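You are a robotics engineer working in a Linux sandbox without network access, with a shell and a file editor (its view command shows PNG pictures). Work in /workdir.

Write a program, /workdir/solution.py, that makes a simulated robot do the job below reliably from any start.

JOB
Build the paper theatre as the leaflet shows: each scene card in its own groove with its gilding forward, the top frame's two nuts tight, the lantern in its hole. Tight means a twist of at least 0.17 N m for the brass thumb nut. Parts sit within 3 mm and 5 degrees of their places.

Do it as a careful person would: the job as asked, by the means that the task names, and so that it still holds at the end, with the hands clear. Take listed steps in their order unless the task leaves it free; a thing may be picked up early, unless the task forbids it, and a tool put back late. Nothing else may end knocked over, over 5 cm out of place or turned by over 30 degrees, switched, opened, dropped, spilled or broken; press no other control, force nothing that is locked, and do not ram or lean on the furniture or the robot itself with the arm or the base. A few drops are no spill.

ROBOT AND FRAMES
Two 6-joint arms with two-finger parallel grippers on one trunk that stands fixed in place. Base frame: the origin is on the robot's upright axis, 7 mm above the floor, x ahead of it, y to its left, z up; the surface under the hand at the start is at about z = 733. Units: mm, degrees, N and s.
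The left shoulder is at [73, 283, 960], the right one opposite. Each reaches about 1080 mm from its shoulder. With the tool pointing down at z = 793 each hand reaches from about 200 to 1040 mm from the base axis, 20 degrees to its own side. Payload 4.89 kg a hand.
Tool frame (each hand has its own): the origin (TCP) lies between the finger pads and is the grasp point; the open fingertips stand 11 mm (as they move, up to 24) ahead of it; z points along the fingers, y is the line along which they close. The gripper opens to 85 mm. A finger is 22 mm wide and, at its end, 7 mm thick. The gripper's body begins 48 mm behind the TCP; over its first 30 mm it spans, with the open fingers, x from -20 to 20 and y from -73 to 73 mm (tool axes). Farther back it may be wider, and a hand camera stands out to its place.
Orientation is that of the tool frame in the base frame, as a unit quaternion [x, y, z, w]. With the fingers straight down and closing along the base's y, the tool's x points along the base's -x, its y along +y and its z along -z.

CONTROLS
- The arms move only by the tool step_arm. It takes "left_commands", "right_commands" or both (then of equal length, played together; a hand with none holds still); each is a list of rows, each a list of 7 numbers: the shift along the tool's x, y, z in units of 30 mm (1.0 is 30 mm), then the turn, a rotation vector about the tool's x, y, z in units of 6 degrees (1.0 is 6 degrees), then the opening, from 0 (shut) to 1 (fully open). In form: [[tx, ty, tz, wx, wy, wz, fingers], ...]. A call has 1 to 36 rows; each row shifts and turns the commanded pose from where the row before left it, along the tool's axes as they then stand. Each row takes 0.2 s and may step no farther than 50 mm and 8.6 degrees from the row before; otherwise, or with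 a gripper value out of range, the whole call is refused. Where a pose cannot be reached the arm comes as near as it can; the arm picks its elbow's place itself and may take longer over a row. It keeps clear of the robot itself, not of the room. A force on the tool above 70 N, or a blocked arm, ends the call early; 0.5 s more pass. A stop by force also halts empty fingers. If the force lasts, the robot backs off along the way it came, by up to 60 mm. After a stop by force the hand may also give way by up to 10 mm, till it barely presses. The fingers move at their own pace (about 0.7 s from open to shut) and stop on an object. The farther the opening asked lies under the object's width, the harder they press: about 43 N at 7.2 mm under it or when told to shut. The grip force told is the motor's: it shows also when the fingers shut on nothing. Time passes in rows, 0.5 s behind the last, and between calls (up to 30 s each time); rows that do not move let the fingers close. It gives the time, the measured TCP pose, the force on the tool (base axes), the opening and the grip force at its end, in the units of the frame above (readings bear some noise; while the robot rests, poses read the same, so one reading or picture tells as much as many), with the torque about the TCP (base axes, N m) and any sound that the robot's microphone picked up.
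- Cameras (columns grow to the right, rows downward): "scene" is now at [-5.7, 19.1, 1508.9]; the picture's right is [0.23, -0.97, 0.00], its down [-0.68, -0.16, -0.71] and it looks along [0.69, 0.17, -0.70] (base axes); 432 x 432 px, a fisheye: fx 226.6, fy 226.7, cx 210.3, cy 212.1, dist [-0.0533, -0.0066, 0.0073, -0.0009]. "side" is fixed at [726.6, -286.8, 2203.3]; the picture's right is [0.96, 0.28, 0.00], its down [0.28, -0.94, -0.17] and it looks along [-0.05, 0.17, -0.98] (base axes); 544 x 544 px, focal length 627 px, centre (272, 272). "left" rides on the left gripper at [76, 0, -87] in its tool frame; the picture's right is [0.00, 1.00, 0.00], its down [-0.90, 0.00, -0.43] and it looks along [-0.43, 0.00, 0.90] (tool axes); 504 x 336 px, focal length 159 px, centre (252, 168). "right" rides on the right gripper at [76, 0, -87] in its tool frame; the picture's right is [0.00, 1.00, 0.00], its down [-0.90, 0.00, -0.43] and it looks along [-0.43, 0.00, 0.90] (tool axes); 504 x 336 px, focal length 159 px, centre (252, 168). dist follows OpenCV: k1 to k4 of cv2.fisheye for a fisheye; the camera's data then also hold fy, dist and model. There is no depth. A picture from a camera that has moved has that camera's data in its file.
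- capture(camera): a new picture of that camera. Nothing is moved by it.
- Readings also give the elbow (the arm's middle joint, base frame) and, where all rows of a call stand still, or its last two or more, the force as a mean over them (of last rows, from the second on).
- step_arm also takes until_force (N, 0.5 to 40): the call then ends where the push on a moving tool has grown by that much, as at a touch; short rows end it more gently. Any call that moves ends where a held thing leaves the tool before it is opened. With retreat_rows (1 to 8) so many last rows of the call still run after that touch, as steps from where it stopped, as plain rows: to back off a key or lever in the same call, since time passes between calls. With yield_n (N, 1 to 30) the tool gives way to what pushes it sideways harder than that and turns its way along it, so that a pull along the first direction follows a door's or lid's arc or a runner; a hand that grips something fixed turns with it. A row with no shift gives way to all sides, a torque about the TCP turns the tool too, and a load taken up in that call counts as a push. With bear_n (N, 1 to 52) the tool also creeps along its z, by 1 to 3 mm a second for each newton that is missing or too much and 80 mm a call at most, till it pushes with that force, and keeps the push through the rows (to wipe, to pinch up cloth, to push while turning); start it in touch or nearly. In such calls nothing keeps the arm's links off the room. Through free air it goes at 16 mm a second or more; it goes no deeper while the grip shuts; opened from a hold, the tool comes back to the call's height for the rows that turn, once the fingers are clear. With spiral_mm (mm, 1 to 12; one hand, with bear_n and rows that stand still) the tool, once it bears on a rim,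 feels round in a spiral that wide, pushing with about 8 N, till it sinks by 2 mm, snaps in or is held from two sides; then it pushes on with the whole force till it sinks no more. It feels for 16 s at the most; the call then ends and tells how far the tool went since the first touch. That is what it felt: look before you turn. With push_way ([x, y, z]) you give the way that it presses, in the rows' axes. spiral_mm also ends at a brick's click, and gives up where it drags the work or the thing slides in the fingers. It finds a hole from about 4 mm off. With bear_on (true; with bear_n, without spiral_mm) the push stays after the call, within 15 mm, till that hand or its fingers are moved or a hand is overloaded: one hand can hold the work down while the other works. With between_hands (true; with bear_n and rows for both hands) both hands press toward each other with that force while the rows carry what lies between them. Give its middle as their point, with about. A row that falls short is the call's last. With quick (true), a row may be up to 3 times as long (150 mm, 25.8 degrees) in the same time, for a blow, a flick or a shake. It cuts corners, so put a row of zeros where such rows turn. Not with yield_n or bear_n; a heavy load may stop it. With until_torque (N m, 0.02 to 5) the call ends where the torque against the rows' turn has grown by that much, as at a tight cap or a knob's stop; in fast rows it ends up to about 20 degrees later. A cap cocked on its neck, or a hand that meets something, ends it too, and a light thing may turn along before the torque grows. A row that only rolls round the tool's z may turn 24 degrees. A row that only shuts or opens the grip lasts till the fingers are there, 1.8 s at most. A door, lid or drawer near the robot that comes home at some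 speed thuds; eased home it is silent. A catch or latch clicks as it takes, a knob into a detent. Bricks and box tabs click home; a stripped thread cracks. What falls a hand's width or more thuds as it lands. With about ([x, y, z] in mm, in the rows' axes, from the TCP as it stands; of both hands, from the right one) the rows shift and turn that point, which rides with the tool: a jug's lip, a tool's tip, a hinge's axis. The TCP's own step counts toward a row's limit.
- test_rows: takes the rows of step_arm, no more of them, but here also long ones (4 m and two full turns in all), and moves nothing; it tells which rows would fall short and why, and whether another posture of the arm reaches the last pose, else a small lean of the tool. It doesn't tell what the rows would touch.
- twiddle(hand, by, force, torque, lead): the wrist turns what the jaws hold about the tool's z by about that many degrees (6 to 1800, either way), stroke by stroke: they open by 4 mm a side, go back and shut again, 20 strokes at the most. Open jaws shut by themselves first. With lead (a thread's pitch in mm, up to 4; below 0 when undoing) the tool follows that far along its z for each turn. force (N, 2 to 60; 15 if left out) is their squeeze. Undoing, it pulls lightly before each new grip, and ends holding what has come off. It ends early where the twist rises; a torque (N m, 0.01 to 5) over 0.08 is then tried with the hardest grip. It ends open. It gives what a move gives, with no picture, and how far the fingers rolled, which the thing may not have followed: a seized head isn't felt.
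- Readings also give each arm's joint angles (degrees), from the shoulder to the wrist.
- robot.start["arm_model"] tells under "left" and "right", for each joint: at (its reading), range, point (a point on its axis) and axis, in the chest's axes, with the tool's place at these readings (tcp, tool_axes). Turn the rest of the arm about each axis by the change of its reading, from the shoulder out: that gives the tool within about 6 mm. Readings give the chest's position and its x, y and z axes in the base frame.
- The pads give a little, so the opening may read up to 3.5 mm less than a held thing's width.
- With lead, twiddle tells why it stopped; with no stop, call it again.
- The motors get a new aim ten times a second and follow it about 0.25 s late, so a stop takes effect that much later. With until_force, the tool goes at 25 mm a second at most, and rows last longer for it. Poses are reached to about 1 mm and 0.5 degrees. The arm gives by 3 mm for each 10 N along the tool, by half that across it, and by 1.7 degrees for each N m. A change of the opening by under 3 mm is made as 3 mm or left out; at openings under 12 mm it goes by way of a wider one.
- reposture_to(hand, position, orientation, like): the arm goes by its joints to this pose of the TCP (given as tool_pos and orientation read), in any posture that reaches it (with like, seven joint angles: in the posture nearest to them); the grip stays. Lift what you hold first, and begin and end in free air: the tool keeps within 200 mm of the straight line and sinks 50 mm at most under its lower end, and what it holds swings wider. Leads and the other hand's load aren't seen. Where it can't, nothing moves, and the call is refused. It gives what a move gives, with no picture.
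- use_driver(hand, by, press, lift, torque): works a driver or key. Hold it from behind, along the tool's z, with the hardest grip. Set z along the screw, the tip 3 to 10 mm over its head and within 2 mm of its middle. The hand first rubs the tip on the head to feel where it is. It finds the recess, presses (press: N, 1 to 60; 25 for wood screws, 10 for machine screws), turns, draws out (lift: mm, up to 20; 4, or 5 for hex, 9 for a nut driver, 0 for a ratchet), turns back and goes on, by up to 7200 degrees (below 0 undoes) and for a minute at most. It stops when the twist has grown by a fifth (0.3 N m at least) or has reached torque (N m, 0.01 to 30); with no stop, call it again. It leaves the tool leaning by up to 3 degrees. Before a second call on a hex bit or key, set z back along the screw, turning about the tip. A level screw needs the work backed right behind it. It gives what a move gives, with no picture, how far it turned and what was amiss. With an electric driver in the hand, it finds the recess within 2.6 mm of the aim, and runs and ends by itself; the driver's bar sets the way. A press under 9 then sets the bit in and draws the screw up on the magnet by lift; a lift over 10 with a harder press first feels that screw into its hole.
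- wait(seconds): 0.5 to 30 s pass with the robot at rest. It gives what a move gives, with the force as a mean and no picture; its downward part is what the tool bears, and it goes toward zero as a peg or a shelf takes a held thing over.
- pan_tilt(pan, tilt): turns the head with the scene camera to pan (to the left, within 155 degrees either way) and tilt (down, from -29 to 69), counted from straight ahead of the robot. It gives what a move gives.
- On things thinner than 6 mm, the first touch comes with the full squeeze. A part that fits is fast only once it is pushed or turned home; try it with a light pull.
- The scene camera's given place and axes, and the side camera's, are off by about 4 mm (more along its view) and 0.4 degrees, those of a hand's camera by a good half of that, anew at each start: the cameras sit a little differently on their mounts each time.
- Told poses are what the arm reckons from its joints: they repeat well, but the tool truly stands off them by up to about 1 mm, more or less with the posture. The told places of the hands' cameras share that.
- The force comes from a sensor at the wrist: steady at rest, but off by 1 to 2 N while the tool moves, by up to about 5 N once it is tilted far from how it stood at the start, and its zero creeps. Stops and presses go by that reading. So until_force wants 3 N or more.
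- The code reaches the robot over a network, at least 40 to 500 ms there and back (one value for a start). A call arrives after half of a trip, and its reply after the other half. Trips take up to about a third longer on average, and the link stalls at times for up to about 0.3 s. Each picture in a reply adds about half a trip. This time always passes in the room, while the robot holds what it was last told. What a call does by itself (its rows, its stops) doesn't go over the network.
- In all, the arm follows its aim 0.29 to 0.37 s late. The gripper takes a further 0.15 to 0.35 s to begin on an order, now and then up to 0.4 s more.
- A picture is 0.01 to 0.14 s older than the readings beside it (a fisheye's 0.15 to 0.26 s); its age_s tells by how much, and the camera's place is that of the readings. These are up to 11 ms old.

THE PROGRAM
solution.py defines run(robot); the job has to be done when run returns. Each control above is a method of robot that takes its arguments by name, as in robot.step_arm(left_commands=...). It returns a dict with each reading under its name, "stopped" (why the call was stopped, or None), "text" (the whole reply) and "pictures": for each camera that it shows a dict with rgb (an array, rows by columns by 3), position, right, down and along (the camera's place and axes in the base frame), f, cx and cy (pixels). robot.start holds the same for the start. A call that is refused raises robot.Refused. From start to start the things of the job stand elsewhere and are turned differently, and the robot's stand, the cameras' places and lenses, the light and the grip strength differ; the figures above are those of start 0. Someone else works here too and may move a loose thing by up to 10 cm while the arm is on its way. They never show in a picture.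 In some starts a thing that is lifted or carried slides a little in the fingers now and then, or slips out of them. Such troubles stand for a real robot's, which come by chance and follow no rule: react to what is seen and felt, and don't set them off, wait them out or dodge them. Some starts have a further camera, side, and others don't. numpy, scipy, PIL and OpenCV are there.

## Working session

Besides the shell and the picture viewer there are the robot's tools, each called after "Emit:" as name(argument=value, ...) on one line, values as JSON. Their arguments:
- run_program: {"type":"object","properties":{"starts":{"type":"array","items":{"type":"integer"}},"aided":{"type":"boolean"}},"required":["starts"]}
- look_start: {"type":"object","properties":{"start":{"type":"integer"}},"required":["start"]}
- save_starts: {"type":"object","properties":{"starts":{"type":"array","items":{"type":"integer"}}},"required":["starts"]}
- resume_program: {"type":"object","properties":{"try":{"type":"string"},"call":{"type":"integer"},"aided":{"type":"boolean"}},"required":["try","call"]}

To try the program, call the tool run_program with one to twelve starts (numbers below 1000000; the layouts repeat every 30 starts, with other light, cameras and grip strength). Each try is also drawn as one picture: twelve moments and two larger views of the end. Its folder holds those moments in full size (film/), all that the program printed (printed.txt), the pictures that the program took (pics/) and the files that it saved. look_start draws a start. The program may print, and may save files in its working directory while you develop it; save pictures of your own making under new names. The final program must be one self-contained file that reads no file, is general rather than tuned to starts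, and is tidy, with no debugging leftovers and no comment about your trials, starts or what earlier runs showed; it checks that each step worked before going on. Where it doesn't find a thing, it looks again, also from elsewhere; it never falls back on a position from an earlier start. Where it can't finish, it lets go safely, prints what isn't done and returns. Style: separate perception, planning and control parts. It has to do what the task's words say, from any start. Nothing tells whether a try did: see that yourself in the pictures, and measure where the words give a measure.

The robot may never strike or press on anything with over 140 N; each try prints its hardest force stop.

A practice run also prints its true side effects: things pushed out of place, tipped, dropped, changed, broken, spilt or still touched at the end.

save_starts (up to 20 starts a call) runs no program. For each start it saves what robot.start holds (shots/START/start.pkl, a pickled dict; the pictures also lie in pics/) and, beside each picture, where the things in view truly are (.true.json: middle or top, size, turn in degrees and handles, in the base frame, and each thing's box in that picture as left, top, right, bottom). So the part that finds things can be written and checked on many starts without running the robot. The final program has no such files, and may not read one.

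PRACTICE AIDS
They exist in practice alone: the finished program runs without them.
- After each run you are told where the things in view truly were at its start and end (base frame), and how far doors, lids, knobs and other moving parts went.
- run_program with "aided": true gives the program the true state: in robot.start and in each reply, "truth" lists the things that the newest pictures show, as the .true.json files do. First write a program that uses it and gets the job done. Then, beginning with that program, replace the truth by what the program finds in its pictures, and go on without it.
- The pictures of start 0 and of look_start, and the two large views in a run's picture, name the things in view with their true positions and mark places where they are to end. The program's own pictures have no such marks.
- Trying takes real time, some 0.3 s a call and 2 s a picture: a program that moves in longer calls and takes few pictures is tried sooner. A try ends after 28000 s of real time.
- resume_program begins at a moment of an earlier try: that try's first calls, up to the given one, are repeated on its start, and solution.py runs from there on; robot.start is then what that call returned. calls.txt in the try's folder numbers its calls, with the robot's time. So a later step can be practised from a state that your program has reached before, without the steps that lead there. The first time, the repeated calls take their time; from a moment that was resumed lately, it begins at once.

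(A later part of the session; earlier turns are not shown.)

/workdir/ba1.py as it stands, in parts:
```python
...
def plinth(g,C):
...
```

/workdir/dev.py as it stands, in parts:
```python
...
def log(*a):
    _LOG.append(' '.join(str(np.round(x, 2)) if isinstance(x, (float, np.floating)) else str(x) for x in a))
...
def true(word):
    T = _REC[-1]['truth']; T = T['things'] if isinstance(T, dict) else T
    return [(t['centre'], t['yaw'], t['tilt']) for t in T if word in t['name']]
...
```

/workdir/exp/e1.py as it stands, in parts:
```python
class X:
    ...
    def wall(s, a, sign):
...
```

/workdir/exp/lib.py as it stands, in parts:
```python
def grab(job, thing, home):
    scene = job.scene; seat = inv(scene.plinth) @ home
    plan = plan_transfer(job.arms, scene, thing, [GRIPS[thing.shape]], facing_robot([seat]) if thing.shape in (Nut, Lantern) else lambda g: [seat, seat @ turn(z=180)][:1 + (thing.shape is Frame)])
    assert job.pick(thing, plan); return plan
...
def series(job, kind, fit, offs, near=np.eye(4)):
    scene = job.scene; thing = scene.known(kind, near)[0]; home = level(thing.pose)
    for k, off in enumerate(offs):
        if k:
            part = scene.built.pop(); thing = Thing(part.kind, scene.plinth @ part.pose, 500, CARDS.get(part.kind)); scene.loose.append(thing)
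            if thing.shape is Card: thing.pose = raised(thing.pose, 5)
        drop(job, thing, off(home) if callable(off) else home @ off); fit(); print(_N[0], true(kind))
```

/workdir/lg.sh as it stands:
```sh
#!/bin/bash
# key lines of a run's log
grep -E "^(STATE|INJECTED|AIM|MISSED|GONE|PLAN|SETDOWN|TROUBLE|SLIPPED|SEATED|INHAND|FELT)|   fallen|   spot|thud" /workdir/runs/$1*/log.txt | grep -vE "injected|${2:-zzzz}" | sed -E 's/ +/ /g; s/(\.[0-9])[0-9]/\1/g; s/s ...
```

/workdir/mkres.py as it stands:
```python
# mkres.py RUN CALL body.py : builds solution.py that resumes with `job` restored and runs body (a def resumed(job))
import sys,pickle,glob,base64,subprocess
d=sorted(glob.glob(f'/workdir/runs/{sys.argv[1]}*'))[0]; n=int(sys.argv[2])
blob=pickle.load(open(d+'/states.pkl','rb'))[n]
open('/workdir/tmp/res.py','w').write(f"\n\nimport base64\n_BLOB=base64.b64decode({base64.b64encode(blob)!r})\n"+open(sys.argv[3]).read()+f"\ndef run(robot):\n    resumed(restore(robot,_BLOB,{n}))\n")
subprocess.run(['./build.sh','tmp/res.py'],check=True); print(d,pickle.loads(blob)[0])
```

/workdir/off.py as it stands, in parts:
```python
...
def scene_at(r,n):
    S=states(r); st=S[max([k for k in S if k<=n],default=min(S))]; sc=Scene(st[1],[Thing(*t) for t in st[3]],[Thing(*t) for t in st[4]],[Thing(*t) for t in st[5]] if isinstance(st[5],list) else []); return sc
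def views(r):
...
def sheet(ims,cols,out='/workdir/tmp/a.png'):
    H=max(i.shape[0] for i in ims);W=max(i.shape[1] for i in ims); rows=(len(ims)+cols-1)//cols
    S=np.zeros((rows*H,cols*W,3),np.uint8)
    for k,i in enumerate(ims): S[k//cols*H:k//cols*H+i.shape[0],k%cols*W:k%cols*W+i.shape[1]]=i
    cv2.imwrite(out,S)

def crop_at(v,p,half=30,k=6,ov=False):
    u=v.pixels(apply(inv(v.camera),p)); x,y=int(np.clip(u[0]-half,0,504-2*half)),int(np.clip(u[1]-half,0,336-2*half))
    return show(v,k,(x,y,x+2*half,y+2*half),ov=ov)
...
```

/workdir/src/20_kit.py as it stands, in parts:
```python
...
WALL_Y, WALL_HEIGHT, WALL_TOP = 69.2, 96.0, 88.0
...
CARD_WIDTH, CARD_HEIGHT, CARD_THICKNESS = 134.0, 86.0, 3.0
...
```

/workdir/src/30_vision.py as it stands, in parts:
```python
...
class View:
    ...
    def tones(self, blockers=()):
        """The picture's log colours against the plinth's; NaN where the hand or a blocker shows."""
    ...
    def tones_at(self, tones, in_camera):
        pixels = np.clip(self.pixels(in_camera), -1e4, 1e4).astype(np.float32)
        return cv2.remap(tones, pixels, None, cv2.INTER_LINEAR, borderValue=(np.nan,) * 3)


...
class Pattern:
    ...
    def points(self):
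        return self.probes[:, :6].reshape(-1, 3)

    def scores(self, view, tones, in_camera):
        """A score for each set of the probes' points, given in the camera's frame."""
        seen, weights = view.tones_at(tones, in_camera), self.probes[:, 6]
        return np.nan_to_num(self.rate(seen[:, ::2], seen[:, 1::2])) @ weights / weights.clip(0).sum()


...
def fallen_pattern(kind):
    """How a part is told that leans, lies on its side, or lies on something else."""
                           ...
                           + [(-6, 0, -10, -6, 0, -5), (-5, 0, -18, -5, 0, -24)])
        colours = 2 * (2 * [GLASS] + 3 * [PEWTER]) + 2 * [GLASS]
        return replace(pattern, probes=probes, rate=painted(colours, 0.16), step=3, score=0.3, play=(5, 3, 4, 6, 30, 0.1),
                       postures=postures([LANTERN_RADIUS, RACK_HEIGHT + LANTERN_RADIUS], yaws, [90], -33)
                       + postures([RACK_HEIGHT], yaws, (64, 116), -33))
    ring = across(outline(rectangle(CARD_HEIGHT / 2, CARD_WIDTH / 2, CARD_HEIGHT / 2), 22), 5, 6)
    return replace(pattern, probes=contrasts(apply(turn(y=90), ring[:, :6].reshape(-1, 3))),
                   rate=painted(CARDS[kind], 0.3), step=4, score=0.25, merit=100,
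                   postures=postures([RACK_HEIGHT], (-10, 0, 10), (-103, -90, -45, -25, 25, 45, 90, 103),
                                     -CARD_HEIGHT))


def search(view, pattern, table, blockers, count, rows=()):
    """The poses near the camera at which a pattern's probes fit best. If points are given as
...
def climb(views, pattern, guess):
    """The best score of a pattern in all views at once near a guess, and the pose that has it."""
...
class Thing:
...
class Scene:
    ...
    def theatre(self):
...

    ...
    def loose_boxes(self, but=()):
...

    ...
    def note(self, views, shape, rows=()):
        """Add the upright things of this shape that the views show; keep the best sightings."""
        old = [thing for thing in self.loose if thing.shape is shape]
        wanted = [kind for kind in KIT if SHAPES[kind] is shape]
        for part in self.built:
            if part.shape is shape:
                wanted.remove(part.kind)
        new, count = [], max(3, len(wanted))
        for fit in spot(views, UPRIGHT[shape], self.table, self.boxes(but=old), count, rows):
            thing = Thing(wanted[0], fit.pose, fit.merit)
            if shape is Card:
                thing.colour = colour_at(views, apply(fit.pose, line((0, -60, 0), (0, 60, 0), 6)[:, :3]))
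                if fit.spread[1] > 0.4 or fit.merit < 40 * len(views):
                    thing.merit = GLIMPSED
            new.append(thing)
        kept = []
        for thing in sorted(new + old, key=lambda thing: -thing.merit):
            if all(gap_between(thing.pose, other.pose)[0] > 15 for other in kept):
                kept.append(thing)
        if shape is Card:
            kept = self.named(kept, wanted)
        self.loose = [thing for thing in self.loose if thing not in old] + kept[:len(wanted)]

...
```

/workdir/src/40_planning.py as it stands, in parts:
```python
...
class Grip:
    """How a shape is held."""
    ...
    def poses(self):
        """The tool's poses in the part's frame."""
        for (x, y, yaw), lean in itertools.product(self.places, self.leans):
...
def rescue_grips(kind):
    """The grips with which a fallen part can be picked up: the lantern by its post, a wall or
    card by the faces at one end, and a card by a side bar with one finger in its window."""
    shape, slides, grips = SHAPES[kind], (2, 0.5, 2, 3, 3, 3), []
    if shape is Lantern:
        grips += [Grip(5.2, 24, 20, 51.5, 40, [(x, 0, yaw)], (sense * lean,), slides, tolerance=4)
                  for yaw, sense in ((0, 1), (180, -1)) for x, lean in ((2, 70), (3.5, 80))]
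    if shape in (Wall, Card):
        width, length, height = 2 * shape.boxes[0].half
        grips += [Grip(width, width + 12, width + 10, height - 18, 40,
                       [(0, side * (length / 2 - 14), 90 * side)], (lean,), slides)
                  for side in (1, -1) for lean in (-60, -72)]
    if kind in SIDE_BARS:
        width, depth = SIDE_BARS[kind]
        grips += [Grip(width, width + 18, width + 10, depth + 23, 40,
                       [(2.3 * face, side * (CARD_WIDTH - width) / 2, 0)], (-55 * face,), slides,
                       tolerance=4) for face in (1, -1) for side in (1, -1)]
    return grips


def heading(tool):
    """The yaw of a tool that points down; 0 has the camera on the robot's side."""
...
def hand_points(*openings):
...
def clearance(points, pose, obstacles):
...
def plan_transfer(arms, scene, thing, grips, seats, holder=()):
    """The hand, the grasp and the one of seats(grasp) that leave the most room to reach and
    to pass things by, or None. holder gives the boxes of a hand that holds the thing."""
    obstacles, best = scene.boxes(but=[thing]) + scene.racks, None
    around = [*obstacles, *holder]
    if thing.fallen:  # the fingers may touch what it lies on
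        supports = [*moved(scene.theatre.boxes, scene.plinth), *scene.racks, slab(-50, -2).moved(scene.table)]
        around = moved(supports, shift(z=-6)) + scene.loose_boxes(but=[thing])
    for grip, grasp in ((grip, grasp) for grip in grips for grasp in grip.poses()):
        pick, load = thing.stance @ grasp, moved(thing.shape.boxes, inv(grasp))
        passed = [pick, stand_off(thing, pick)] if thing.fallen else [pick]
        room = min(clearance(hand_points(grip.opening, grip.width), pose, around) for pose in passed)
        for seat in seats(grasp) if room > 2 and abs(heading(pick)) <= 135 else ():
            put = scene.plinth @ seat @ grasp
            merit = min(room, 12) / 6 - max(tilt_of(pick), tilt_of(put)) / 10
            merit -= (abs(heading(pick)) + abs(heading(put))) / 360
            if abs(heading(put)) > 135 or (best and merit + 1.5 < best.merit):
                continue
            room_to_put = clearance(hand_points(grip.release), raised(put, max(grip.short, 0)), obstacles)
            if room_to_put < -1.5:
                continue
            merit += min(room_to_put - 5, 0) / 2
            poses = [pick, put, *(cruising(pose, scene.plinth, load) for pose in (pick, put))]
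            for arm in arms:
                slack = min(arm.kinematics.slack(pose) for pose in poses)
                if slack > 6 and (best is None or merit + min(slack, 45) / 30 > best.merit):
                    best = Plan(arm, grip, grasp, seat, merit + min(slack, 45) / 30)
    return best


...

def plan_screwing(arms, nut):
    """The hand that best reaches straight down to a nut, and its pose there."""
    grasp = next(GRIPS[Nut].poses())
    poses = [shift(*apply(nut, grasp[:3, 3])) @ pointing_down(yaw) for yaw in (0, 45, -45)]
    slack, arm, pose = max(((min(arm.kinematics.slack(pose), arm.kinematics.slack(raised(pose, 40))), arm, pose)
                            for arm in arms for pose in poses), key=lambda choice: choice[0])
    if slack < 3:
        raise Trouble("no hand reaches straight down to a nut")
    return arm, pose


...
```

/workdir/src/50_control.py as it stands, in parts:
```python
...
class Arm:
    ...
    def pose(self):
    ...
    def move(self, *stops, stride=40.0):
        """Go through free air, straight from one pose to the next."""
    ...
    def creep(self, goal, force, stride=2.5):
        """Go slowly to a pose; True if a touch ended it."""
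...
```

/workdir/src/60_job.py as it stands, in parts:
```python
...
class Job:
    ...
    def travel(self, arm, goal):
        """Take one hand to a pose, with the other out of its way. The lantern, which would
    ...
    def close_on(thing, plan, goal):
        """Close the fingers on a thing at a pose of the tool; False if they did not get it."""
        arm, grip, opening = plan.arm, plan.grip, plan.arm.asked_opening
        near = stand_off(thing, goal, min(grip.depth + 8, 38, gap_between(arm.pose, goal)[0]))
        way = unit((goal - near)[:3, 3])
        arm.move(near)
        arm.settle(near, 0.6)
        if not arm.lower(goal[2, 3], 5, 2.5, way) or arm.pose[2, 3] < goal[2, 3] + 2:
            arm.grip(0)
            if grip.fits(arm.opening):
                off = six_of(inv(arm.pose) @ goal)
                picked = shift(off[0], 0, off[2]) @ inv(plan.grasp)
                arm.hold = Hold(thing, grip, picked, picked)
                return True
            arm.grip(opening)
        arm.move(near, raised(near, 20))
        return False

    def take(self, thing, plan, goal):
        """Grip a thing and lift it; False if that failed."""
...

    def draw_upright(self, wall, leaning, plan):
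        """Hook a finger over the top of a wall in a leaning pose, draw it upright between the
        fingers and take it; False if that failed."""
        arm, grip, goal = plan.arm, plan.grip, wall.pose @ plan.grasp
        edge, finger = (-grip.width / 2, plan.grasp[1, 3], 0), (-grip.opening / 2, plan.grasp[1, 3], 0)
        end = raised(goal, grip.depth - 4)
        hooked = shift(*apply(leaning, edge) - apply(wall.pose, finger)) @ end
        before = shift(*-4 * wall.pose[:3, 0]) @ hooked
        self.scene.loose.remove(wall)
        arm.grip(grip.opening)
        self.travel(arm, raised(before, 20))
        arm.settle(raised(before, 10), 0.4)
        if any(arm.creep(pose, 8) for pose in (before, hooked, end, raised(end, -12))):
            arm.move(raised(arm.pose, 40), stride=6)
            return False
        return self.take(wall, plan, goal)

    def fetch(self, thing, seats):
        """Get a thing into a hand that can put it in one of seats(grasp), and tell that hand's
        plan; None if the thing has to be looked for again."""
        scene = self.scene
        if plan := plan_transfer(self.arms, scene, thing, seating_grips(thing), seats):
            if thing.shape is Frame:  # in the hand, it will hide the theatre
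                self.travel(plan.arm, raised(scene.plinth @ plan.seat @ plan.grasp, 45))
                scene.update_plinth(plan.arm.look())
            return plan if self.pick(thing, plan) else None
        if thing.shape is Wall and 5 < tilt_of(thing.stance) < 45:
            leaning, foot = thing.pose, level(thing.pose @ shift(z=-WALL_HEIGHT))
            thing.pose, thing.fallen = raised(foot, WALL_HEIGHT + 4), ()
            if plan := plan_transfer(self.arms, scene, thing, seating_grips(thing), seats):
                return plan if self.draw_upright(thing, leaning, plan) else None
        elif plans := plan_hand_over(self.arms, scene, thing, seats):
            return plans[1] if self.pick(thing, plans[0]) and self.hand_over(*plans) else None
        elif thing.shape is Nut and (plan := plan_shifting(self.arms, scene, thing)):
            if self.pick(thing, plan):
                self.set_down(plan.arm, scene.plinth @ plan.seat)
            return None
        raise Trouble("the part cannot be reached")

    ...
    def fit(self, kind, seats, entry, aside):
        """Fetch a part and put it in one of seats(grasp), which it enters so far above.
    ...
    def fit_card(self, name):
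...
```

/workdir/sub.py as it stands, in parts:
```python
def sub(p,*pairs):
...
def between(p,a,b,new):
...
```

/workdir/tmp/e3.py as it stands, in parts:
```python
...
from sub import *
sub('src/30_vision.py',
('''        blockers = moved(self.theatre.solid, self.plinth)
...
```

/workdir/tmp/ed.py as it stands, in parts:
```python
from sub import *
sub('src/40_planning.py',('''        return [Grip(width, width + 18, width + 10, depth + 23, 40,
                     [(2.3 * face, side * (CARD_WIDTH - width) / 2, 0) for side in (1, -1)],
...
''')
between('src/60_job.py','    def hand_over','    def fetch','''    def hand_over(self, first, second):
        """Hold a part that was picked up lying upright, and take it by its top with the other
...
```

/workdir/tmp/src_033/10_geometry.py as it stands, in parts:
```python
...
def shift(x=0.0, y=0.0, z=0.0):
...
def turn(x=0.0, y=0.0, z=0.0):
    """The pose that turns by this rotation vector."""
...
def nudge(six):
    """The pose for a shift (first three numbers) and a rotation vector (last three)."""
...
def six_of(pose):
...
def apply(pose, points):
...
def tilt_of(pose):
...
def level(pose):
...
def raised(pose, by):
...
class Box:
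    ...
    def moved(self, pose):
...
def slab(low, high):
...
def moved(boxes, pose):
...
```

```bash
cd /workdir && cat > tmp/e.py <<'E'
from sub import *
between('src/60_job.py','    def draw_upright','    def fetch(self','''    def draw_upright(self, wall, leaning, plan):
        """Hook a finger over the top of a wall in a leaning pose, draw it upright between the
        fingers and take it; False if that failed."""
        arm, path = plan.arm, hooking_path(leaning, plan)
        self.scene.loose.remove(wall)
        arm.grip(plan.grip.opening)
        self.travel(arm, raised(path[0], 20))
        if any(arm.creep(pose, 8) for pose in path):
            arm.move(raised(arm.pose, 40), stride=6)
            return False
        return self.take(wall, plan, wall.pose @ plan.grasp)

''')
sub('src/40_planning.py',('def plan_screwing(','''def hooking_path(wall, plan):
    """Poses of the tool that take its front finger down before a wall in a leaning pose, and
    then along with the wall's top edge, ever deeper, till the hand is over the wall's foot."""
    grip, foot = plan.grip, level(wall @ shift(z=-WALL_HEIGHT))
    spare = (grip.opening - grip.width) / 2
    tilts = np.linspace(tilt_of(wall), np.degrees(spare / WALL_HEIGHT), 5)
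    edges = [apply(turn(y=-tilt), (-grip.width / 2, 0, WALL_HEIGHT)) for tilt in tilts]
    path = [shift(*edge) @ shift(grip.opening / 2, 0, grip.depth - depth)
            for edge, depth in zip(edges, (4.5, 5, 8, 12, 16))]
    return [foot @ pose @ plan.grasp for pose in (shift(-4) @ path[0], *path)]


def plan_screwing('''))
sub('src/30_vision.py',('''            thing = Thing(wanted[0], fit.pose, fit.merit)
''','''            thing = Thing(wanted[0], fit.pose, fit.merit)
            if tilt_of(fit.pose) > 8:
                thing.fallen = tuple(views)
'''))
E
PYTHONPATH=. python3 tmp/e.py && python3 mkres.py 033_start36 46 exp/x.py
```

```text
/workdir/runs/033_start36 ('fit_wall', -1)
```

Emit:
resume_program(try="033_start36", call=46, aided=true)

```text
start 36: the program ran to its end; ended at 452 s after 188 calls; force stops 0; side effects: none; picture: runs/041_start36/film.png
truly, at the start (base frame, mm): grooved wall middle [607.0, 175.0, 801.0], turned -175.0 degrees; grooved wall middle [608.0, -297.0, 801.0], turned -175.0 degrees; sky scene card middle [559.0, -301.0, 796.0], turned -85.0 degrees; hill scene card middle [519.0, 167.0, 796.0], turned -85.0 degrees; town scene card middle [440.0, 160.0, 796.0], turned -85.0 degrees; forest scene card middle [520.0, -305.0, 796.0], turned -85.0 degrees; fence scene card middle [558.0, 170.0, 796.0], turned -85.0 degrees; curtain scene card middle [482.0, -308.0, 796.0], turned -85.0 degrees; arch scene card middle [478.0, 163.0, 796.0], turned -85.0 degrees; top frame middle [722.0, -293.0, 752.0], turned -76.0 degrees; toy street lantern middle [561.0, -422.0, 787.0], turned -85.0 degrees; brass thumb nut middle [625.0, 350.0, 755.0], turned -24.0 degrees; brass thumb nut middle [756.0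, -9.0, 755.0], turned -42.0 degrees; theatre plinth middle [590.0, -63.0, 812.0], turned -85.0 degrees; leaflet middle [923.0, -11.0, 881.0], turned -78.0 degrees; fibre paste jar lid middle [953.0, 491.0, 810.0], turned -81.0 degrees
truly, at the end (base frame, mm): grooved wall middle [599.0, 7.0, 806.0], turned -85.0 degrees; grooved wall middle [598.0, -385.0, 804.0], turned 177.0 degrees; sky scene card middle [558.0, -302.0, 796.0], turned -85.0 degrees; hill scene card middle [519.0, 167.0, 796.0], turned -85.0 degrees; town scene card middle [440.0, 160.0, 796.0], turned -85.0 degrees; forest scene card middle [520.0, -305.0, 796.0], turned -85.0 degrees; fence scene card middle [558.0, 170.0, 796.0], turned -85.0 degrees; curtain scene card middle [482.0, -308.0, 796.0], turned -85.0 degrees; arch scene card middle [478.0, 163.0, 796.0], turned -85.0 degrees; top frame middle [722.0, -293.0, 752.0], turned -76.0 degrees; toy street lantern middle [561.0, -422.0, 787.0], turned -85.0 degrees; brass thumb nut middle [625.0, 350.0, 755.0], turned -24.0 degrees; brass thumb nut middle [756.0, -9.0, 755.0], turned -42.0 degrees; fibre paste jar lid middle [953.0, 491.0, 810.0], turned -81.0 degrees; fibre paste jar middle [953.0, 491.0, 781.0], turned -81.0 degrees; leaflet middle [923.0, -11.0, 881.0], turned -78.0 degrees
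95 [([599.0, 7.0, 806.0], -85.0, 0), ([612.0, -130.0, 806.0], 95.0, 0)]
144 [([599.0, 7.0, 806.0], -85.0, 0), ([612.0, -130.0, 806.0], 95.0, 0)]
FAILED Trouble('the part was not found')
```

```bash
cd /workdir && ./lg.sh 041 'spot' | uniq
```

```text
PLAN wall [ -2.3 -234.6 82.9 0.0 -0.6 0.1 ] right grasp [-0. 28. -5.3] pick -84.9 put -89.9 lean 0.0 3.0
AIM wall [ 0.3 -0.6 -0.6] 0 0 grooved wall
INJECTED wall [([599.0, 7.0, 806.0], -85.0, 0), ([587.0, -303.0, 806.0], -175.0, 33)]
STATE 58 ('fit_wall', -1)
 fallen Wall [61, 63, 65] [ 587.2 -303.2 804.5] tilt 33 425; [ 587.2 -303.2 804.5] tilt 33 423; [ 587.2 -303.2 804.5] tilt 33 423;
PLAN wall-FALLEN [ -49.6 -238.9 79.5 0.0 -32.7 -0.0] NONE
PLAN wall [ 2.3 -238.9 98.8 0. 0. -0.0] right grasp [ -0. -28. -5.3] pick 94.9 put -0.0 lean 0.0 3.2
AIM wall [26.1 2. 10.2] 0 33 grooved wall
INHAND Wall 80 [ 0.0 -0.2 -0.0] TRUE wall off [ 0.7 -0.0 0.9 ] tilt 0 est [-0.2 -0.1 1.8 ]
SEATED wall [ 0.0 0.2 -0.4 0.1 -0.2 0.2 ]
PLAN wall [ 16.2 -69.2 88. 0. 0. -89.8 ] right grasp [ -0. -32.2 -3.8] pick 5.1 put 93.0 lean 10.0 2.2
AIM wall [ 0.1 -0.0 -0.5] 0 0 grooved wall
INJECTED wall [([599.0, 7.0, 806.0], -85.0, 0), ([585.0, -289.0, 805.0], -175.0, 32)]
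STATE 108 ('fit_wall', -1)
 fallen Wall [111, 113, 115] [ 585.2 -289.2 804.2] tilt 32 385; [ 585.2 -289.2 804.2] tilt 32 383; [ 585.2 -289.2 804.2] tilt 32 383;
PLAN wall-FALLEN [ -49.7 -225.4 80.2 -0.0 -31.7 -0.0] NONE
PLAN wall [ 0.8 -225.5 98.5 0. 0. -0.0] right grasp [ -0. -28. -5.3] pick 94.9 put -0.0 lean 0.0 3.2
AIM wall [25.3 1.8 10.4] 0 32 grooved wall
INHAND Wall 128 [ 0.0 -0.2 -0.0] TRUE wall off [-0.1 -0.4 0.3] tilt 0 est [-0.1 -0.1 0.4]
SEATED wall [ 0.4 0.3 0.0 -0.0 0. 0.0]
PLAN wall [ 16.3 -69.6 88. 0. 0. -89.9] right grasp [ -0. -32.2 -3.8] pick 5.0 put 90.0 lean 10.0 2.2
AIM wall [ 0.5 -0.2 -0.6] 0 0 grooved wall
INJECTED wall [([599.0, 7.0, 806.0], -85.0, 0), ([598.0, -385.0, 804.0], 177.0, 42)]
STATE 156 ('fit_wall', -1)
 fallen Wall [159, 161, 163]
 fallen Wall [166, 168, 170]
 fallen Wall [173, 175, 177]
 fallen Wall [180, 182, 184]
 fallen Wall [187, 189, 191]
 fallen Wall [194, 196, 198]
 fallen Wall [201, 203, 205]
 fallen Wall [209, 211, 213]
 fallen Wall [216, 218, 220]
 fallen Wall [223, 225, 227]
 fallen Wall [230, 232, 234]
TROUBLE ('the part was not found',) ['g:1968', 'fit_wall:1787', 'fit:1772', 'locate:1536']
TROUBLE Trouble('the part was not found') ['run:2042', 'run:1897', 'resumed:1894', 'series:1892', '<lambda>:1894', 'g:1968', 'fit_wall:1787', 'fit:1772', 'locate:1536']
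```

```bash
cd /workdir && cat exp/lib.py > exp/x.py && cat >> exp/x.py <<'E'
def resumed(job):
    series(job, 'forest', lambda: job.fit_card('forest'), (shift(-10, 5, 25) @ turn(y=-6), shift(12, -10, 30) @ turn(y=6, z=3), shift(3, 0, 80), shift(0, 60, 95) @ turn(y=3)))
E
python3 mkres.py 033_start36 158 exp/x.py
```

```text
/workdir/runs/033_start36 ('fit_card', 'forest')
```

Emit:
resume_program(try="033_start36", call=158, aided=true)

```text
start 36: the program ran to its end; ended at 459 s after 63 calls; force stops 0; side effects: none; picture: runs/042_start36/film.png
truly, at the start (base frame, mm): grooved wall middle [607.0, 175.0, 801.0], turned -175.0 degrees; grooved wall middle [608.0, -297.0, 801.0], turned -175.0 degrees; sky scene card middle [559.0, -301.0, 796.0], turned -85.0 degrees; hill scene card middle [519.0, 167.0, 796.0], turned -85.0 degrees; town scene card middle [440.0, 160.0, 796.0], turned -85.0 degrees; forest scene card middle [520.0, -305.0, 796.0], turned -85.0 degrees; fence scene card middle [558.0, 170.0, 796.0], turned -85.0 degrees; curtain scene card middle [482.0, -308.0, 796.0], turned -85.0 degrees; arch scene card middle [478.0, 163.0, 796.0], turned -85.0 degrees; top frame middle [722.0, -293.0, 752.0], turned -76.0 degrees; toy street lantern middle [561.0, -422.0, 787.0], turned -85.0 degrees; brass thumb nut middle [625.0, 350.0, 755.0], turned -24.0 degrees; brass thumb nut middle [756.0, -9.0, 755.0], turned -42.0 degrees; theatre plinth middle [590.0, -63.0, 812.0], turned -85.0 degrees; leaflet middle [923.0, -11.0, 881.0], turned -78.0 degrees; fibre paste jar lid middle [953.0, 491.0, 810.0], turned -81.0 degrees
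truly, at the end (base frame, mm): grooved wall middle [600.0, 7.0, 806.0], turned -85.0 degrees; grooved wall middle [612.0, -130.0, 806.0], turned 95.0 degrees; sky scene card middle [653.0, -58.0, 809.0], turned -85.0 degrees; hill scene card middle [637.0, -59.0, 809.0], turned -85.0 degrees; town scene card middle [621.0, -60.0, 809.0], turned -85.0 degrees; forest scene card middle [606.0, -61.0, 809.0], turned -85.0 degrees; fence scene card middle [558.0, 170.0, 796.0], turned -85.0 degrees; curtain scene card middle [478.0, -308.0, 796.0], turned -85.0 degrees; arch scene card middle [478.0, 163.0, 796.0], turned -85.0 degrees; top frame middle [722.0, -293.0, 752.0], turned -76.0 degrees; toy street lantern middle [561.0, -422.0, 787.0], turned -85.0 degrees; brass thumb nut middle [756.0, -9.0, 755.0], turned -42.0 degrees; theatre plinth middle [590.0, -63.0, 812.0], turned -85.0 degrees; leaflet middle [923.0, -11.0, 881.0], turned -78.0 degrees
221 [([606.0, -62.0, 909.0], -84.0, 0)]
FAILED AttributeError("'NoneType' object has no attribute 'arm'")
```

```bash
cd /workdir && ./lg.sh 042 'spot|NONE' | uniq | cut -c1-140
```

```text
PLAN forest [ -90.8 -234.8 74.6 -0.0 0.1 -0.1] right grasp [-0. 15. 12.5] pick -85.1 put -90.1 lean 0.0 2.7
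AIM forest [0.4 0.2 0.3] 0 0 forest scene card
INJECTED forest [([497.0, -302.0, 805.0], -85.0, 29)]
STATE 171 ('fit_card', 'forest')
 fallen Card [174, 176, 178] [ 498.3 -302.1 804.8] tilt 31 462; [ 498.3 -302.1 804.8] tilt 31 462; [ 497.2 -302.2 803.4] tilt 33 342;
PLAN forest-FALLEN [-134.4 -230.5 76.9 0.2 -30.6 -0.2] left grasp [-0. 15. 18.5] pick -85.2 put -89.9 lean 0.0 -1.9
AIM forest fallen [ 1.1 -0.8 -0.2] 30 29 forest scene card
MISSED forest
 fallen Card [191, 193, 195]
PLAN forest [ -87.5 -230.3 73.8 0.0 1.4 -0.1] right grasp [-0. 15. 12.5] pick -85.1 put -89.9 lean 0.0 -0.1
AIM forest [ 0.4 0.1 -0.4] 2 2 forest scene card
INHAND Card 204 [ 0.0 -0.1 0.0] TRUE card off [ 0.0 -0.5 -0.8] tilt 0 est [-0.1 -0.0 -1.6]
FELT -0.2
TROUBLE AttributeError("'NoneType' object has no attribute 'arm'") ['run:2042', 'run:1897', 'resumed:1894', 'series:1892', 'drop:1881', 'gra
```

```bash
cd /workdir && cat > cl.sh <<'E'
#!/bin/bash
# cl.sh RUN FROM TO : compact call log
sed -n "/^#$2 /,/^#$3 /p" /workdir/runs/$1*/log.txt | grep -v '^   ' | sed -E "s/ +/ /g; s/M=\[[^]]*\]//; s/step_arm //; s/stopped in row//; s/\((right|left) hand\)//; s/t=[0-9.]+ //" | cut -c1-170
E
chmod +x cl.sh; ./cl.sh 042 179 189
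```

```text
#179 left n=5 p=[ 429.3 519.4 1065.2] w=21.1 F=[-0.3 0.1 0. ]  G=0.0 
#180 right n=10 p=[ 429.7 -519.3 1064.6] w=84.6 F=[-0.2 -0.5 0.2]  G=0.0 
#181 left n=26 p=[ 442.9 -292.4 897.2] w=21.1 F=[-1.6 1.2 0.1]  G=0.1 
TAKE
AIM forest fallen [ 1.12 -0.87 -0.28] 30 29 forest scene card
#183 left n=2 p=[ 458.7 -290.6 869.6] w=21.1 F=[-1.7 1.3 -0.2]  G=0.0 
#184 left n=6 {'until_force': 5} p=[ 465.9 -290. 858. ] w=21.1 F=[-1.5 1.5 -0.1]  G=0.0 
#185 left n=5 p=[ 465.7 -290.1 858.3] w=6.6 F=[-1.5 1. 1.1]  G=39.8 
#186 left n=5 p=[ 465.6 -290.1 858.3] w=21.8 F=[-1.4 1.5 0.2]  G=0.0 
#187 left n=4 p=[ 459.2 -291.5 889.1] w=21.8 F=[-1.5 1.3 -0.7]  G=0.1 
MISSED forest
#188 right n=5 p=[ 429.7 -519.5 1064.6] w=84.6 F=[-0.4 -0.1 0.4]  G=0.0 
#189 left n=26 p=[ 426.4 521.4 1062.8] w=21.8 F=[-0.5 0.1 0. ]  G=0.0 
```

```bash
cd /workdir && sed -i 's/scene, thing, \[GRIPS\[thing.shape\]\], facing/scene, thing, [GRIPS[thing.shape], replace(GRIPS[thing.shape], opening=10, depth=9)], facing/' exp/lib.py && cat exp/lib.py > exp/x.py && cat >> exp/x.py <<'E'
def resumed(job):
    series(job, 'forest', lambda: job.fit_card('forest'), (shift(12, -10, 30) @ turn(y=6, z=3), shift(4, 0, 80), shift(0, 60, 95) @ turn(y=3), shift(6, 0, 22) @ turn(y=-5)))
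E
python3 mkres.py 033_start36 158 exp/x.py
```

```text
/workdir/runs/033_start36 ('fit_card', 'forest')
```

Emit:
resume_program(try="033_start36", call=158, aided=true)

```text
start 36: the program ran to its end; ended at 487 s after 81 calls; force stops 0; side effects: none; picture: runs/043_start36/film.png
truly, at the start (base frame, mm): grooved wall middle [607.0, 175.0, 801.0], turned -175.0 degrees; grooved wall middle [608.0, -297.0, 801.0], turned -175.0 degrees; sky scene card middle [559.0, -301.0, 796.0], turned -85.0 degrees; hill scene card middle [519.0, 167.0, 796.0], turned -85.0 degrees; town scene card middle [440.0, 160.0, 796.0], turned -85.0 degrees; forest scene card middle [520.0, -305.0, 796.0], turned -85.0 degrees; fence scene card middle [558.0, 170.0, 796.0], turned -85.0 degrees; curtain scene card middle [482.0, -308.0, 796.0], turned -85.0 degrees; arch scene card middle [478.0, 163.0, 796.0], turned -85.0 degrees; top frame middle [722.0, -293.0, 752.0], turned -76.0 degrees; toy street lantern middle [561.0, -422.0, 787.0], turned -85.0 degrees; brass thumb nut middle [625.0, 350.0, 755.0], turned -24.0 degrees; brass thumb nut middle [756.0, -9.0, 755.0], turned -42.0 degrees; theatre plinth middle [590.0, -63.0, 812.0], turned -85.0 degrees; leaflet middle [923.0, -11.0, 881.0], turned -78.0 degrees; fibre paste jar lid middle [953.0, 491.0, 810.0], turned -81.0 degrees
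truly, at the end (base frame, mm): grooved wall middle [600.0, 7.0, 806.0], turned -85.0 degrees; grooved wall middle [612.0, -130.0, 806.0], turned 95.0 degrees; sky scene card middle [653.0, -58.0, 809.0], turned -85.0 degrees; hill scene card middle [637.0, -59.0, 809.0], turned -85.0 degrees; town scene card middle [622.0, -59.0, 809.0], turned -85.0 degrees; forest scene card middle [571.0, -295.0, 768.0], turned -85.0 degrees; fence scene card middle [558.0, 170.0, 796.0], turned -85.0 degrees; curtain scene card middle [482.0, -308.0, 796.0], turned -85.0 degrees; arch scene card middle [478.0, 163.0, 796.0], turned -85.0 degrees; top frame middle [722.0, -293.0, 752.0], turned -76.0 degrees; toy street lantern middle [561.0, -422.0, 787.0], turned -85.0 degrees; brass thumb nut middle [625.0, 350.0, 755.0], turned -24.0 degrees; brass thumb nut middle [756.0, -9.0, 755.0], turned -42.0 degrees; theatre plinth middle [590.0, -63.0, 812.0], turned -85.0 degrees; leaflet middle [923.0, -11.0, 881.0], turned -78.0 degrees
212 [([605.0, -62.0, 913.0], -85.0, 1)]
FAILED Trouble('the part cannot be reached')
```

```bash
cd /workdir && ./lg.sh 043 'spot|NONE' | uniq | cut -c1-140
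```

```text
PLAN forest [ -90.8 -234.8 74.6 -0.0 0.1 -0.1] right grasp [-0. 15. 15.5] pick -85.1 put -87.1 lean 0.0 2.8
AIM forest [0.3 0.2 0.3] 0 0 forest scene card
INJECTED forest [([571.0, -307.0, 768.0], -81.0, 90)]
STATE 169 ('fit_card', 'forest')
 fallen Card [172, 174, 176] [ 570.7 -307.5 767.9] tilt 89 374; [ 570.6 -307.6 768.1] tilt 89 360; [ 570.6 -307.6 768.1] tilt 89 358;
PLAN forest-FALLEN [ 2.0 -239.4 3.4 -2.3 89.4 3.3] right grasp [-22.4 61.5 -18.8] pick 8.7 put 59.9 lean 55.0 -4.1
PLAN forest-FALLEN [ 2.0 -239.4 3.4 -2.3 89.4 3.3] right grasp [-22.4 -61.5 -18.8] pick 8.7 put 59.9 lean 55.0 -4.0
PLAN forest [-94.0 71.3 250. 0. 0. 59.9] left grasp [-0. 15. 12.5] pick -25.0 put -89.9 lean 0.0 -0.1
AIM forest fallen [-0.3 -0.2 0.0] 89 90 forest scene card
INHAND Card 185 [-0.0 0.4 -0.2 ] TRUE card off [0.8 0.3 0.1] tilt 1 est [0.1 0.4 0.3]
AIM forest [0.2 0.6 0.6 ] 0 1 forest scene card
INHAND Card 195 [-0.1 -1.2 -0.1] TRUE card off [-0.3 0.2 0.2] tilt 1 est [-0.9 0.0 2.6]
FELT -0.3
PLAN forest [15.4 -0.0 91. 0. 0. 0.0] right grasp [-0. 18.4 16.8 ] pick -84.8 put -90.2 lean 8.0 0.6
AIM forest [-0.0 -2.1 5.0] 0 0 forest scene card
INJECTED forest [([571.0, -295.0, 768.0], -85.0, 90)]
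STATE 225 ('fit_card', 'forest')
 fallen Card [228, 230, 232] [ 571.7 -295.0 767.2] tilt 90 478; [ 571.7 -295.0 767.2] tilt 90 478; [ 571.7 -295.0 767.2] tilt 90 478;
 fallen Card [235, 237, 239] [ 571.7 -295.1 767.3] tilt 90 386; [ 571.8 -295.1 767.3] tilt 90 386; [ 571.7 -295.1 767.3] tilt 90 386;
TROUBLE ('the part cannot be reached',) ['g:1968', 'fit_card:1795', 'fit:1774', 'fetch:1664']
TROUBLE Trouble('the part cannot be reached') ['run:2042', 'run:1897', 'resumed:1894', 'series:1892', '<lambda>:1894', 'g:1968', 'fit_card:1
```

```bash
cd /workdir && grep PLAN runs/043_start36/log.txt | tail -3 | cut -c1-150; cat > tmp/p3.py <<'E'
exec(open('off.py').read())
sc=scene_at('043',225)
for six in ([2.0,-239.4,3.4,-2.3,89.4,3.3],[4.0,-227,1.6,0,90,0]):
    t=Thing('forest',sc.plinth@nudge(np.array(six)),400,None,(1,))
    sc.loose=[x for x in sc.loose if x.kind!='forest']
    for g in rescue_grips('forest')[4:]:
        for gr in g.poses():
            pick=t.pose@gr; P=hand_points(g.opening,g.width)
            print(six_of(gr)[:3],round(heading(pick)),[round(clearance(P,pick,b),1) for b in (moved(sc.theatre.boxes,sc.plinth),sc.racks,[slab(-50,-2).moved(sc.table)],sc.loose_boxes())])
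E
./py tmp/p3.py
```

```text
PLAN forest-FALLEN [   3.7  -229.17    1.39    0.31   90.      0.13] NONE
PLAN forest-FALLEN [   3.7  -229.17    1.39    0.31   90.      0.13] NONE
PLAN forest-FALLEN [   3.7  -229.17    1.39    0.31   90.      0.13] NONE
[ 22.49  61.5  -18.85] 9 [np.float64(23.1), np.float64(-9.8), np.float64(-24.0), np.float64(5.8)]
[ 22.49 -61.5  -18.85] 9 [np.float64(136.8), np.float64(-9.4), np.float64(-24.0), np.float64(7.0)]
[-22.49  61.5  -18.85] 9 [np.float64(22.8), np.float64(-2.3), np.float64(19.7), np.float64(45.2)]
[-22.49 -61.5  -18.85] 9 [np.float64(143.7), np.float64(-3.5), np.float64(18.3), np.float64(29.5)]
[ 22.49  61.5  -18.85] 5 [np.float64(18.2), np.float64(-9.9), np.float64(-24.0), np.float64(9.6)]
[ 22.49 -61.5  -18.85] 5 [np.float64(126.1), np.float64(-9.9), np.float64(-24.0), np.float64(9.1)]
[-22.49  61.5  -18.85] 5 [np.float64(11.0), np.float64(-4.4), np.float64(17.6), np.float64(38.5)]
[-22.49 -61.5  -18.85] 5 [np.float64(131.6), np.float64(-4.4), np.float64(17.6), np.float64(32.8)]
```

```bash
cd /workdir && cat > tmp/e.py <<'E'
from sub import *
sub('src/40_planning.py',('moved(supports, shift(z=-6))','moved(supports, shift(z=-8))'))
sub('src/60_job.py',('arm.pose[2, 3] < goal[2, 3] + 2:','arm.pose[2, 3] < goal[2, 3] + 3.5:'))
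E
PYTHONPATH=. python3 tmp/e.py; cat exp/lib.py > exp/x.py && cat >> exp/x.py <<'E'
def resumed(job):
    job.fit_card('forest'); print(true('forest'))
    series(job, 'fence', lambda: job.fit_card('fence'), (shift(4, 0, 60), shift(0, -40, 95) @ turn(y=3)))
    series(job, 'curtain', lambda: job.fit_card('curtain'), (shift(-6, 0, 60) @ turn(y=-3), ))
    series(job, 'arch', lambda: job.fit_card('arch'), (shift(-6, 0, 60) @ turn(y=-3), ))
E
python3 mkres.py 043_start36 225 exp/x.py
```

```text
/workdir/runs/043_start36 ('fit_card', 'forest')
```

Emit:
resume_program(try="043_start36", call=225, aided=true)

```text
start 36: the program ran to its end; ended at 746 s after 144 calls; force stops 0; side effects: none; picture: runs/044_start36/film.png
truly, at the start (base frame, mm): grooved wall middle [607.0, 175.0, 801.0], turned -175.0 degrees; grooved wall middle [608.0, -297.0, 801.0], turned -175.0 degrees; sky scene card middle [559.0, -301.0, 796.0], turned -85.0 degrees; hill scene card middle [519.0, 167.0, 796.0], turned -85.0 degrees; town scene card middle [440.0, 160.0, 796.0], turned -85.0 degrees; forest scene card middle [520.0, -305.0, 796.0], turned -85.0 degrees; fence scene card middle [558.0, 170.0, 796.0], turned -85.0 degrees; curtain scene card middle [482.0, -308.0, 796.0], turned -85.0 degrees; arch scene card middle [478.0, 163.0, 796.0], turned -85.0 degrees; top frame middle [722.0, -293.0, 752.0], turned -76.0 degrees; toy street lantern middle [561.0, -422.0, 787.0], turned -85.0 degrees; brass thumb nut middle [625.0, 350.0, 755.0], turned -24.0 degrees; brass thumb nut middle [756.0, -9.0, 755.0], turned -42.0 degrees; theatre plinth middle [590.0, -63.0, 812.0], turned -85.0 degrees; leaflet middle [923.0, -11.0, 881.0], turned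 -78.0 degrees; fibre paste jar lid middle [953.0, 491.0, 810.0], turned -81.0 degrees
truly, at the end (base frame, mm): grooved wall middle [600.0, 8.0, 806.0], turned -85.0 degrees; grooved wall middle [612.0, -130.0, 806.0], turned 95.0 degrees; sky scene card middle [653.0, -58.0, 809.0], turned -85.0 degrees; hill scene card middle [637.0, -59.0, 809.0], turned -85.0 degrees; town scene card middle [622.0, -60.0, 809.0], turned -85.0 degrees; forest scene card middle [606.0, -61.0, 809.0], turned -85.0 degrees; fence scene card middle [520.0, 167.0, 780.0], turned -85.0 degrees; curtain scene card middle [482.0, -308.0, 796.0], turned -85.0 degrees; arch scene card middle [477.0, 163.0, 796.0], turned -85.0 degrees; top frame middle [722.0, -293.0, 752.0], turned -76.0 degrees; toy street lantern middle [561.0, -422.0, 787.0], turned -85.0 degrees; brass thumb nut middle [625.0, 350.0, 755.0], turned -24.0 degrees; brass thumb nut middle [756.0, -9.0, 755.0], turned -42.0 degrees; soft gel jar lid middle [1061.0, -524.0, 810.0], turned -76.0 degrees; soft gel jar middle [1061.0, -524.0, 781.0], turned -76.0 degrees
[([605.0, -61.0, 912.0], -85.0, 1)]
FAILED Trouble('the part was not found')
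```

```bash
cd /workdir && ./lg.sh 044 'spot|PLAN' | uniq | cut -c1-140
```

```text
STATE 225 ('fit_card', 'forest')
 fallen Card [228, 230, 232] [ 571.5 -295.2 767.4] tilt 89 472; [ 571.5 -295.2 767.4] tilt 89 472; [ 571.5 -295.2 767.4] tilt 89 468;
 fallen Card [235, 237, 239] [ 571.7 -295.1 767.6] tilt 90 402; [ 571.7 -295.1 767.6] tilt 90 402; [ 571.7 -295.2 767.6] tilt 89 402;
AIM forest fallen [ 1.0 -0.0 0.2] 91 90 forest scene card
INHAND Card 248 [-0.0 -1.1 -0.0] TRUE card off [0.9 0.3 0.2 ] tilt 1 est [0.2 0.4 1.0]
AIM forest [0.3 1.1 0.2 ] 1 1 forest scene card
INHAND Card 258 [-0.0 -1.3 -0.0] TRUE card off [-0.3 -0.6 -0.2] tilt 0 est [-1.1 -0.0 2.2]
FELT 0.2
AIM fence [-0.0 0.1 0.1 ] 1 1 fence scene card
INJECTED fence [([520.0, 167.0, 780.0], -85.0, 72)]
STATE 288 ('fit_card', 'fence')
 fallen Card [292, 294, 296]
 fallen Card [299, 301, 303]
 fallen Card [306, 308, 310]
 fallen Card [313, 315, 317]
 fallen Card [321, 323, 325]
 fallen Card [329, 331, 333]
 fallen Card [337, 339, 341]
 fallen Card [344, 346, 348]
 fallen Card [351, 353, 355]
 fallen Card [358, 360, 362]
 fallen Card [365, 367, 369]
TROUBLE ('the part was not found',) ['g:1971', 'fit_card:1795', 'fit:1772', 'locate:1536']
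TROUBLE Trouble('the part was not found') ['run:2045', 'run:1900', 'resumed:1895', 'series:1892', '<lambda>:1895', 'g:1971', 'fit_card:1795'
```

```bash
cd /workdir && cat > tmp/e.py <<'E'
from sub import *
between('src/40_planning.py','''        grips += [Grip(width, width + 18''','    return grips','''        for face, side, lean in itertools.product((1, -1), (1, -1), (55, 72)):
            place = face * (11 * np.cos(np.radians(lean)) - 4), side * (CARD_WIDTH - width) / 2, 0
            grips.append(Grip(width, width + 18, width + 10, depth + 23, 40, [place], (-lean * face,),
                              slides, tolerance=4))
''')
sub('src/30_vision.py',('(-103, -90, -45, -25, 25, 45, 90, 103)','(-103, -90, -70, -45, -25, 25, 45, 90, 103)'))
E
PYTHONPATH=. python3 tmp/e.py; cat exp/lib.py > exp/x.py && cat >> exp/x.py <<'E'
def resumed(job):
    job.fit_card('fence'); print(true('fence'))
    series(job, 'curtain', lambda: job.fit_card('curtain'), (shift(-6, 0, 60) @ turn(y=-3), ))
    series(job, 'arch', lambda: job.fit_card('arch'), (shift(-6, 0, 60) @ turn(y=-3), shift(0, -40, 95) @ turn(y=3)))
E
python3 mkres.py 044_start36 288 exp/x.py
```

```text
/workdir/runs/044_start36 ('fit_card', 'fence')
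```

Emit:
resume_program(try="044_start36", call=288, aided=true)

```text
start 36: the program ran to its end; ended at 751 s after 81 calls; force stops 0; side effects: none; picture: runs/045_start36/film.png
truly, at the start (base frame, mm): grooved wall middle [607.0, 175.0, 801.0], turned -175.0 degrees; grooved wall middle [608.0, -297.0, 801.0], turned -175.0 degrees; sky scene card middle [559.0, -301.0, 796.0], turned -85.0 degrees; hill scene card middle [519.0, 167.0, 796.0], turned -85.0 degrees; town scene card middle [440.0, 160.0, 796.0], turned -85.0 degrees; forest scene card middle [520.0, -305.0, 796.0], turned -85.0 degrees; fence scene card middle [558.0, 170.0, 796.0], turned -85.0 degrees; curtain scene card middle [482.0, -308.0, 796.0], turned -85.0 degrees; arch scene card middle [478.0, 163.0, 796.0], turned -85.0 degrees; top frame middle [722.0, -293.0, 752.0], turned -76.0 degrees; toy street lantern middle [561.0, -422.0, 787.0], turned -85.0 degrees; brass thumb nut middle [625.0, 350.0, 755.0], turned -24.0 degrees; brass thumb nut middle [756.0, -9.0, 755.0], turned -42.0 degrees; theatre plinth middle [590.0, -63.0, 812.0], turned -85.0 degrees; leaflet middle [923.0, -11.0, 881.0], turned -78.0 degrees; fibre paste jar lid middle [953.0, 491.0, 810.0], turned -81.0 degrees
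truly, at the end (base frame, mm): grooved wall middle [600.0, 8.0, 806.0], turned -85.0 degrees; grooved wall middle [612.0, -130.0, 806.0], turned 95.0 degrees; sky scene card middle [653.0, -58.0, 809.0], turned -85.0 degrees; hill scene card middle [637.0, -59.0, 809.0], turned -85.0 degrees; town scene card middle [622.0, -60.0, 809.0], turned -85.0 degrees; forest scene card middle [606.0, -61.0, 809.0], turned -85.0 degrees; fence scene card middle [520.0, 167.0, 780.0], turned -85.0 degrees; curtain scene card middle [482.0, -308.0, 796.0], turned -85.0 degrees; arch scene card middle [477.0, 163.0, 796.0], turned -85.0 degrees; top frame middle [722.0, -293.0, 752.0], turned -76.0 degrees; toy street lantern middle [561.0, -422.0, 787.0], turned -85.0 degrees; brass thumb nut middle [625.0, 350.0, 755.0], turned -24.0 degrees; brass thumb nut middle [756.0, -9.0, 755.0], turned -42.0 degrees; soft gel jar lid middle [1061.0, -524.0, 810.0], turned -76.0 degrees; soft gel jar middle [1061.0, -524.0, 781.0], turned -76.0 degrees
FAILED Trouble('the part was not found')
```

```bash
cd /workdir && ./lg.sh 045 'spot|PLAN' | uniq | cut -c1-140
```

```text
STATE 288 ('fit_card', 'fence')
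 fallen Card [292, 294, 296]
 fallen Card [299, 301, 303]
 fallen Card [306, 308, 310]
 fallen Card [313, 315, 317]
 fallen Card [321, 323, 325]
 fallen Card [329, 331, 333]
 fallen Card [337, 339, 341]
 fallen Card [344, 346, 348]
 fallen Card [351, 353, 355]
 fallen Card [358, 360, 362]
 fallen Card [365, 367, 369]
TROUBLE ('the part was not found',) ['g:1971', 'fit_card:1796', 'fit:1773', 'locate:1537']
TROUBLE Trouble('the part was not found') ['run:2045', 'run:1900', 'resumed:1895', 'g:1971', 'fit_card:1796', 'fit:1773', 'locate:1537']
```

```bash
cd /workdir && cat > tmp/f2.py <<'E'
exec(open('off.py').read())
V=views('045'); sc=scene_at('045',288); vs=[V[n] for n in (292,294,296)]
pat=fallen_pattern('fence')
T=shift(520,167,780)@turn(z=5)@turn(y=-72)@shift(z=43)
for v in vs:
    print('true score',pat.scores(v,v.tones(),apply(inv(v.camera)@T,pat.points)[None]))
    print(np.round(v.tones_at(v.tones(),apply(inv(v.camera)@T,pat.points[::2])[None])[0][::3],2).tolist())
    for g in search(v,pat,sc.table,(),3): s,p=climb(vs,pat,g); print(round(s,2),apply(p,(0,0,-43)),round(tilt_of(p)))
print(climb(vs,pat,T)[0])
sheet([crop_at(v,(520,167,780),90,2) for v in vs],3)
E
./py tmp/f2.py
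```

```text
true score [0.01]
[[0.9700000286102295, 0.5199999809265137, -0.38999998569488525], [0.9200000166893005, 0.4699999988079071, -0.4000000059604645], [0.9399999976158142, 0.5, -0.36000001430511475], [0.9399999976158142, 0.5, -0.3499999940395355], [1.0, 0.550000011920929, -0.28999999165534973], [1.0099999904632568, 0.550000011920929, -0.3799999952316284], [0.9900000095367432, 0.5400000214576721, -0.33000001311302185]]
0.41 [535.78 163.32 798.59] 45
0.51 [525.81 173.03 776.66] 74
0.43 [514.3  170.35 783.14] 61
true score [0.02]
[[1.1100000143051147, 0.6499999761581421, -0.23999999463558197], [1.1100000143051147, 0.6700000166893005, -0.20999999344348907], [1.1100000143051147, 0.6600000262260437, -0.23999999463558197], [1.0299999713897705, 0.5799999833106995, -0.30000001192092896], [1.1200000047683716, 0.6800000071525574, -0.20999999344348907], [1.1200000047683716, 0.6600000262260437, -0.28999999165534973], [1.1100000143051147, 0.6499999761581421, -0.27000001072883606]]
0.41 [525.94 160.09 759.45] 76
0.43 [527.62 160.8  770.79] 77
0.34 [576.93 172.58 757.88] 75
true score [0.05]
[[1.100000023841858, 0.6600000262260437, -0.25999999046325684], [1.059999942779541, 0.6299999952316284, -0.23999999463558197], [1.1100000143051147, 0.6800000071525574, -0.20000000298023224], [1.0199999809265137, 0.5699999928474426, -0.27000001072883606], [1.100000023841858, 0.6700000166893005, -0.23000000417232513], [1.090000033378601, 0.6499999761581421, -0.28999999165534973], [1.100000023841858, 0.6600000262260437, -0.25]]
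0.52 [526.31 162.05 781.91] 73
0.42 [527.68 161.23 769.59] 78
0.27 [506.69 215.73 747.79] 79
0.5187407515943051
```

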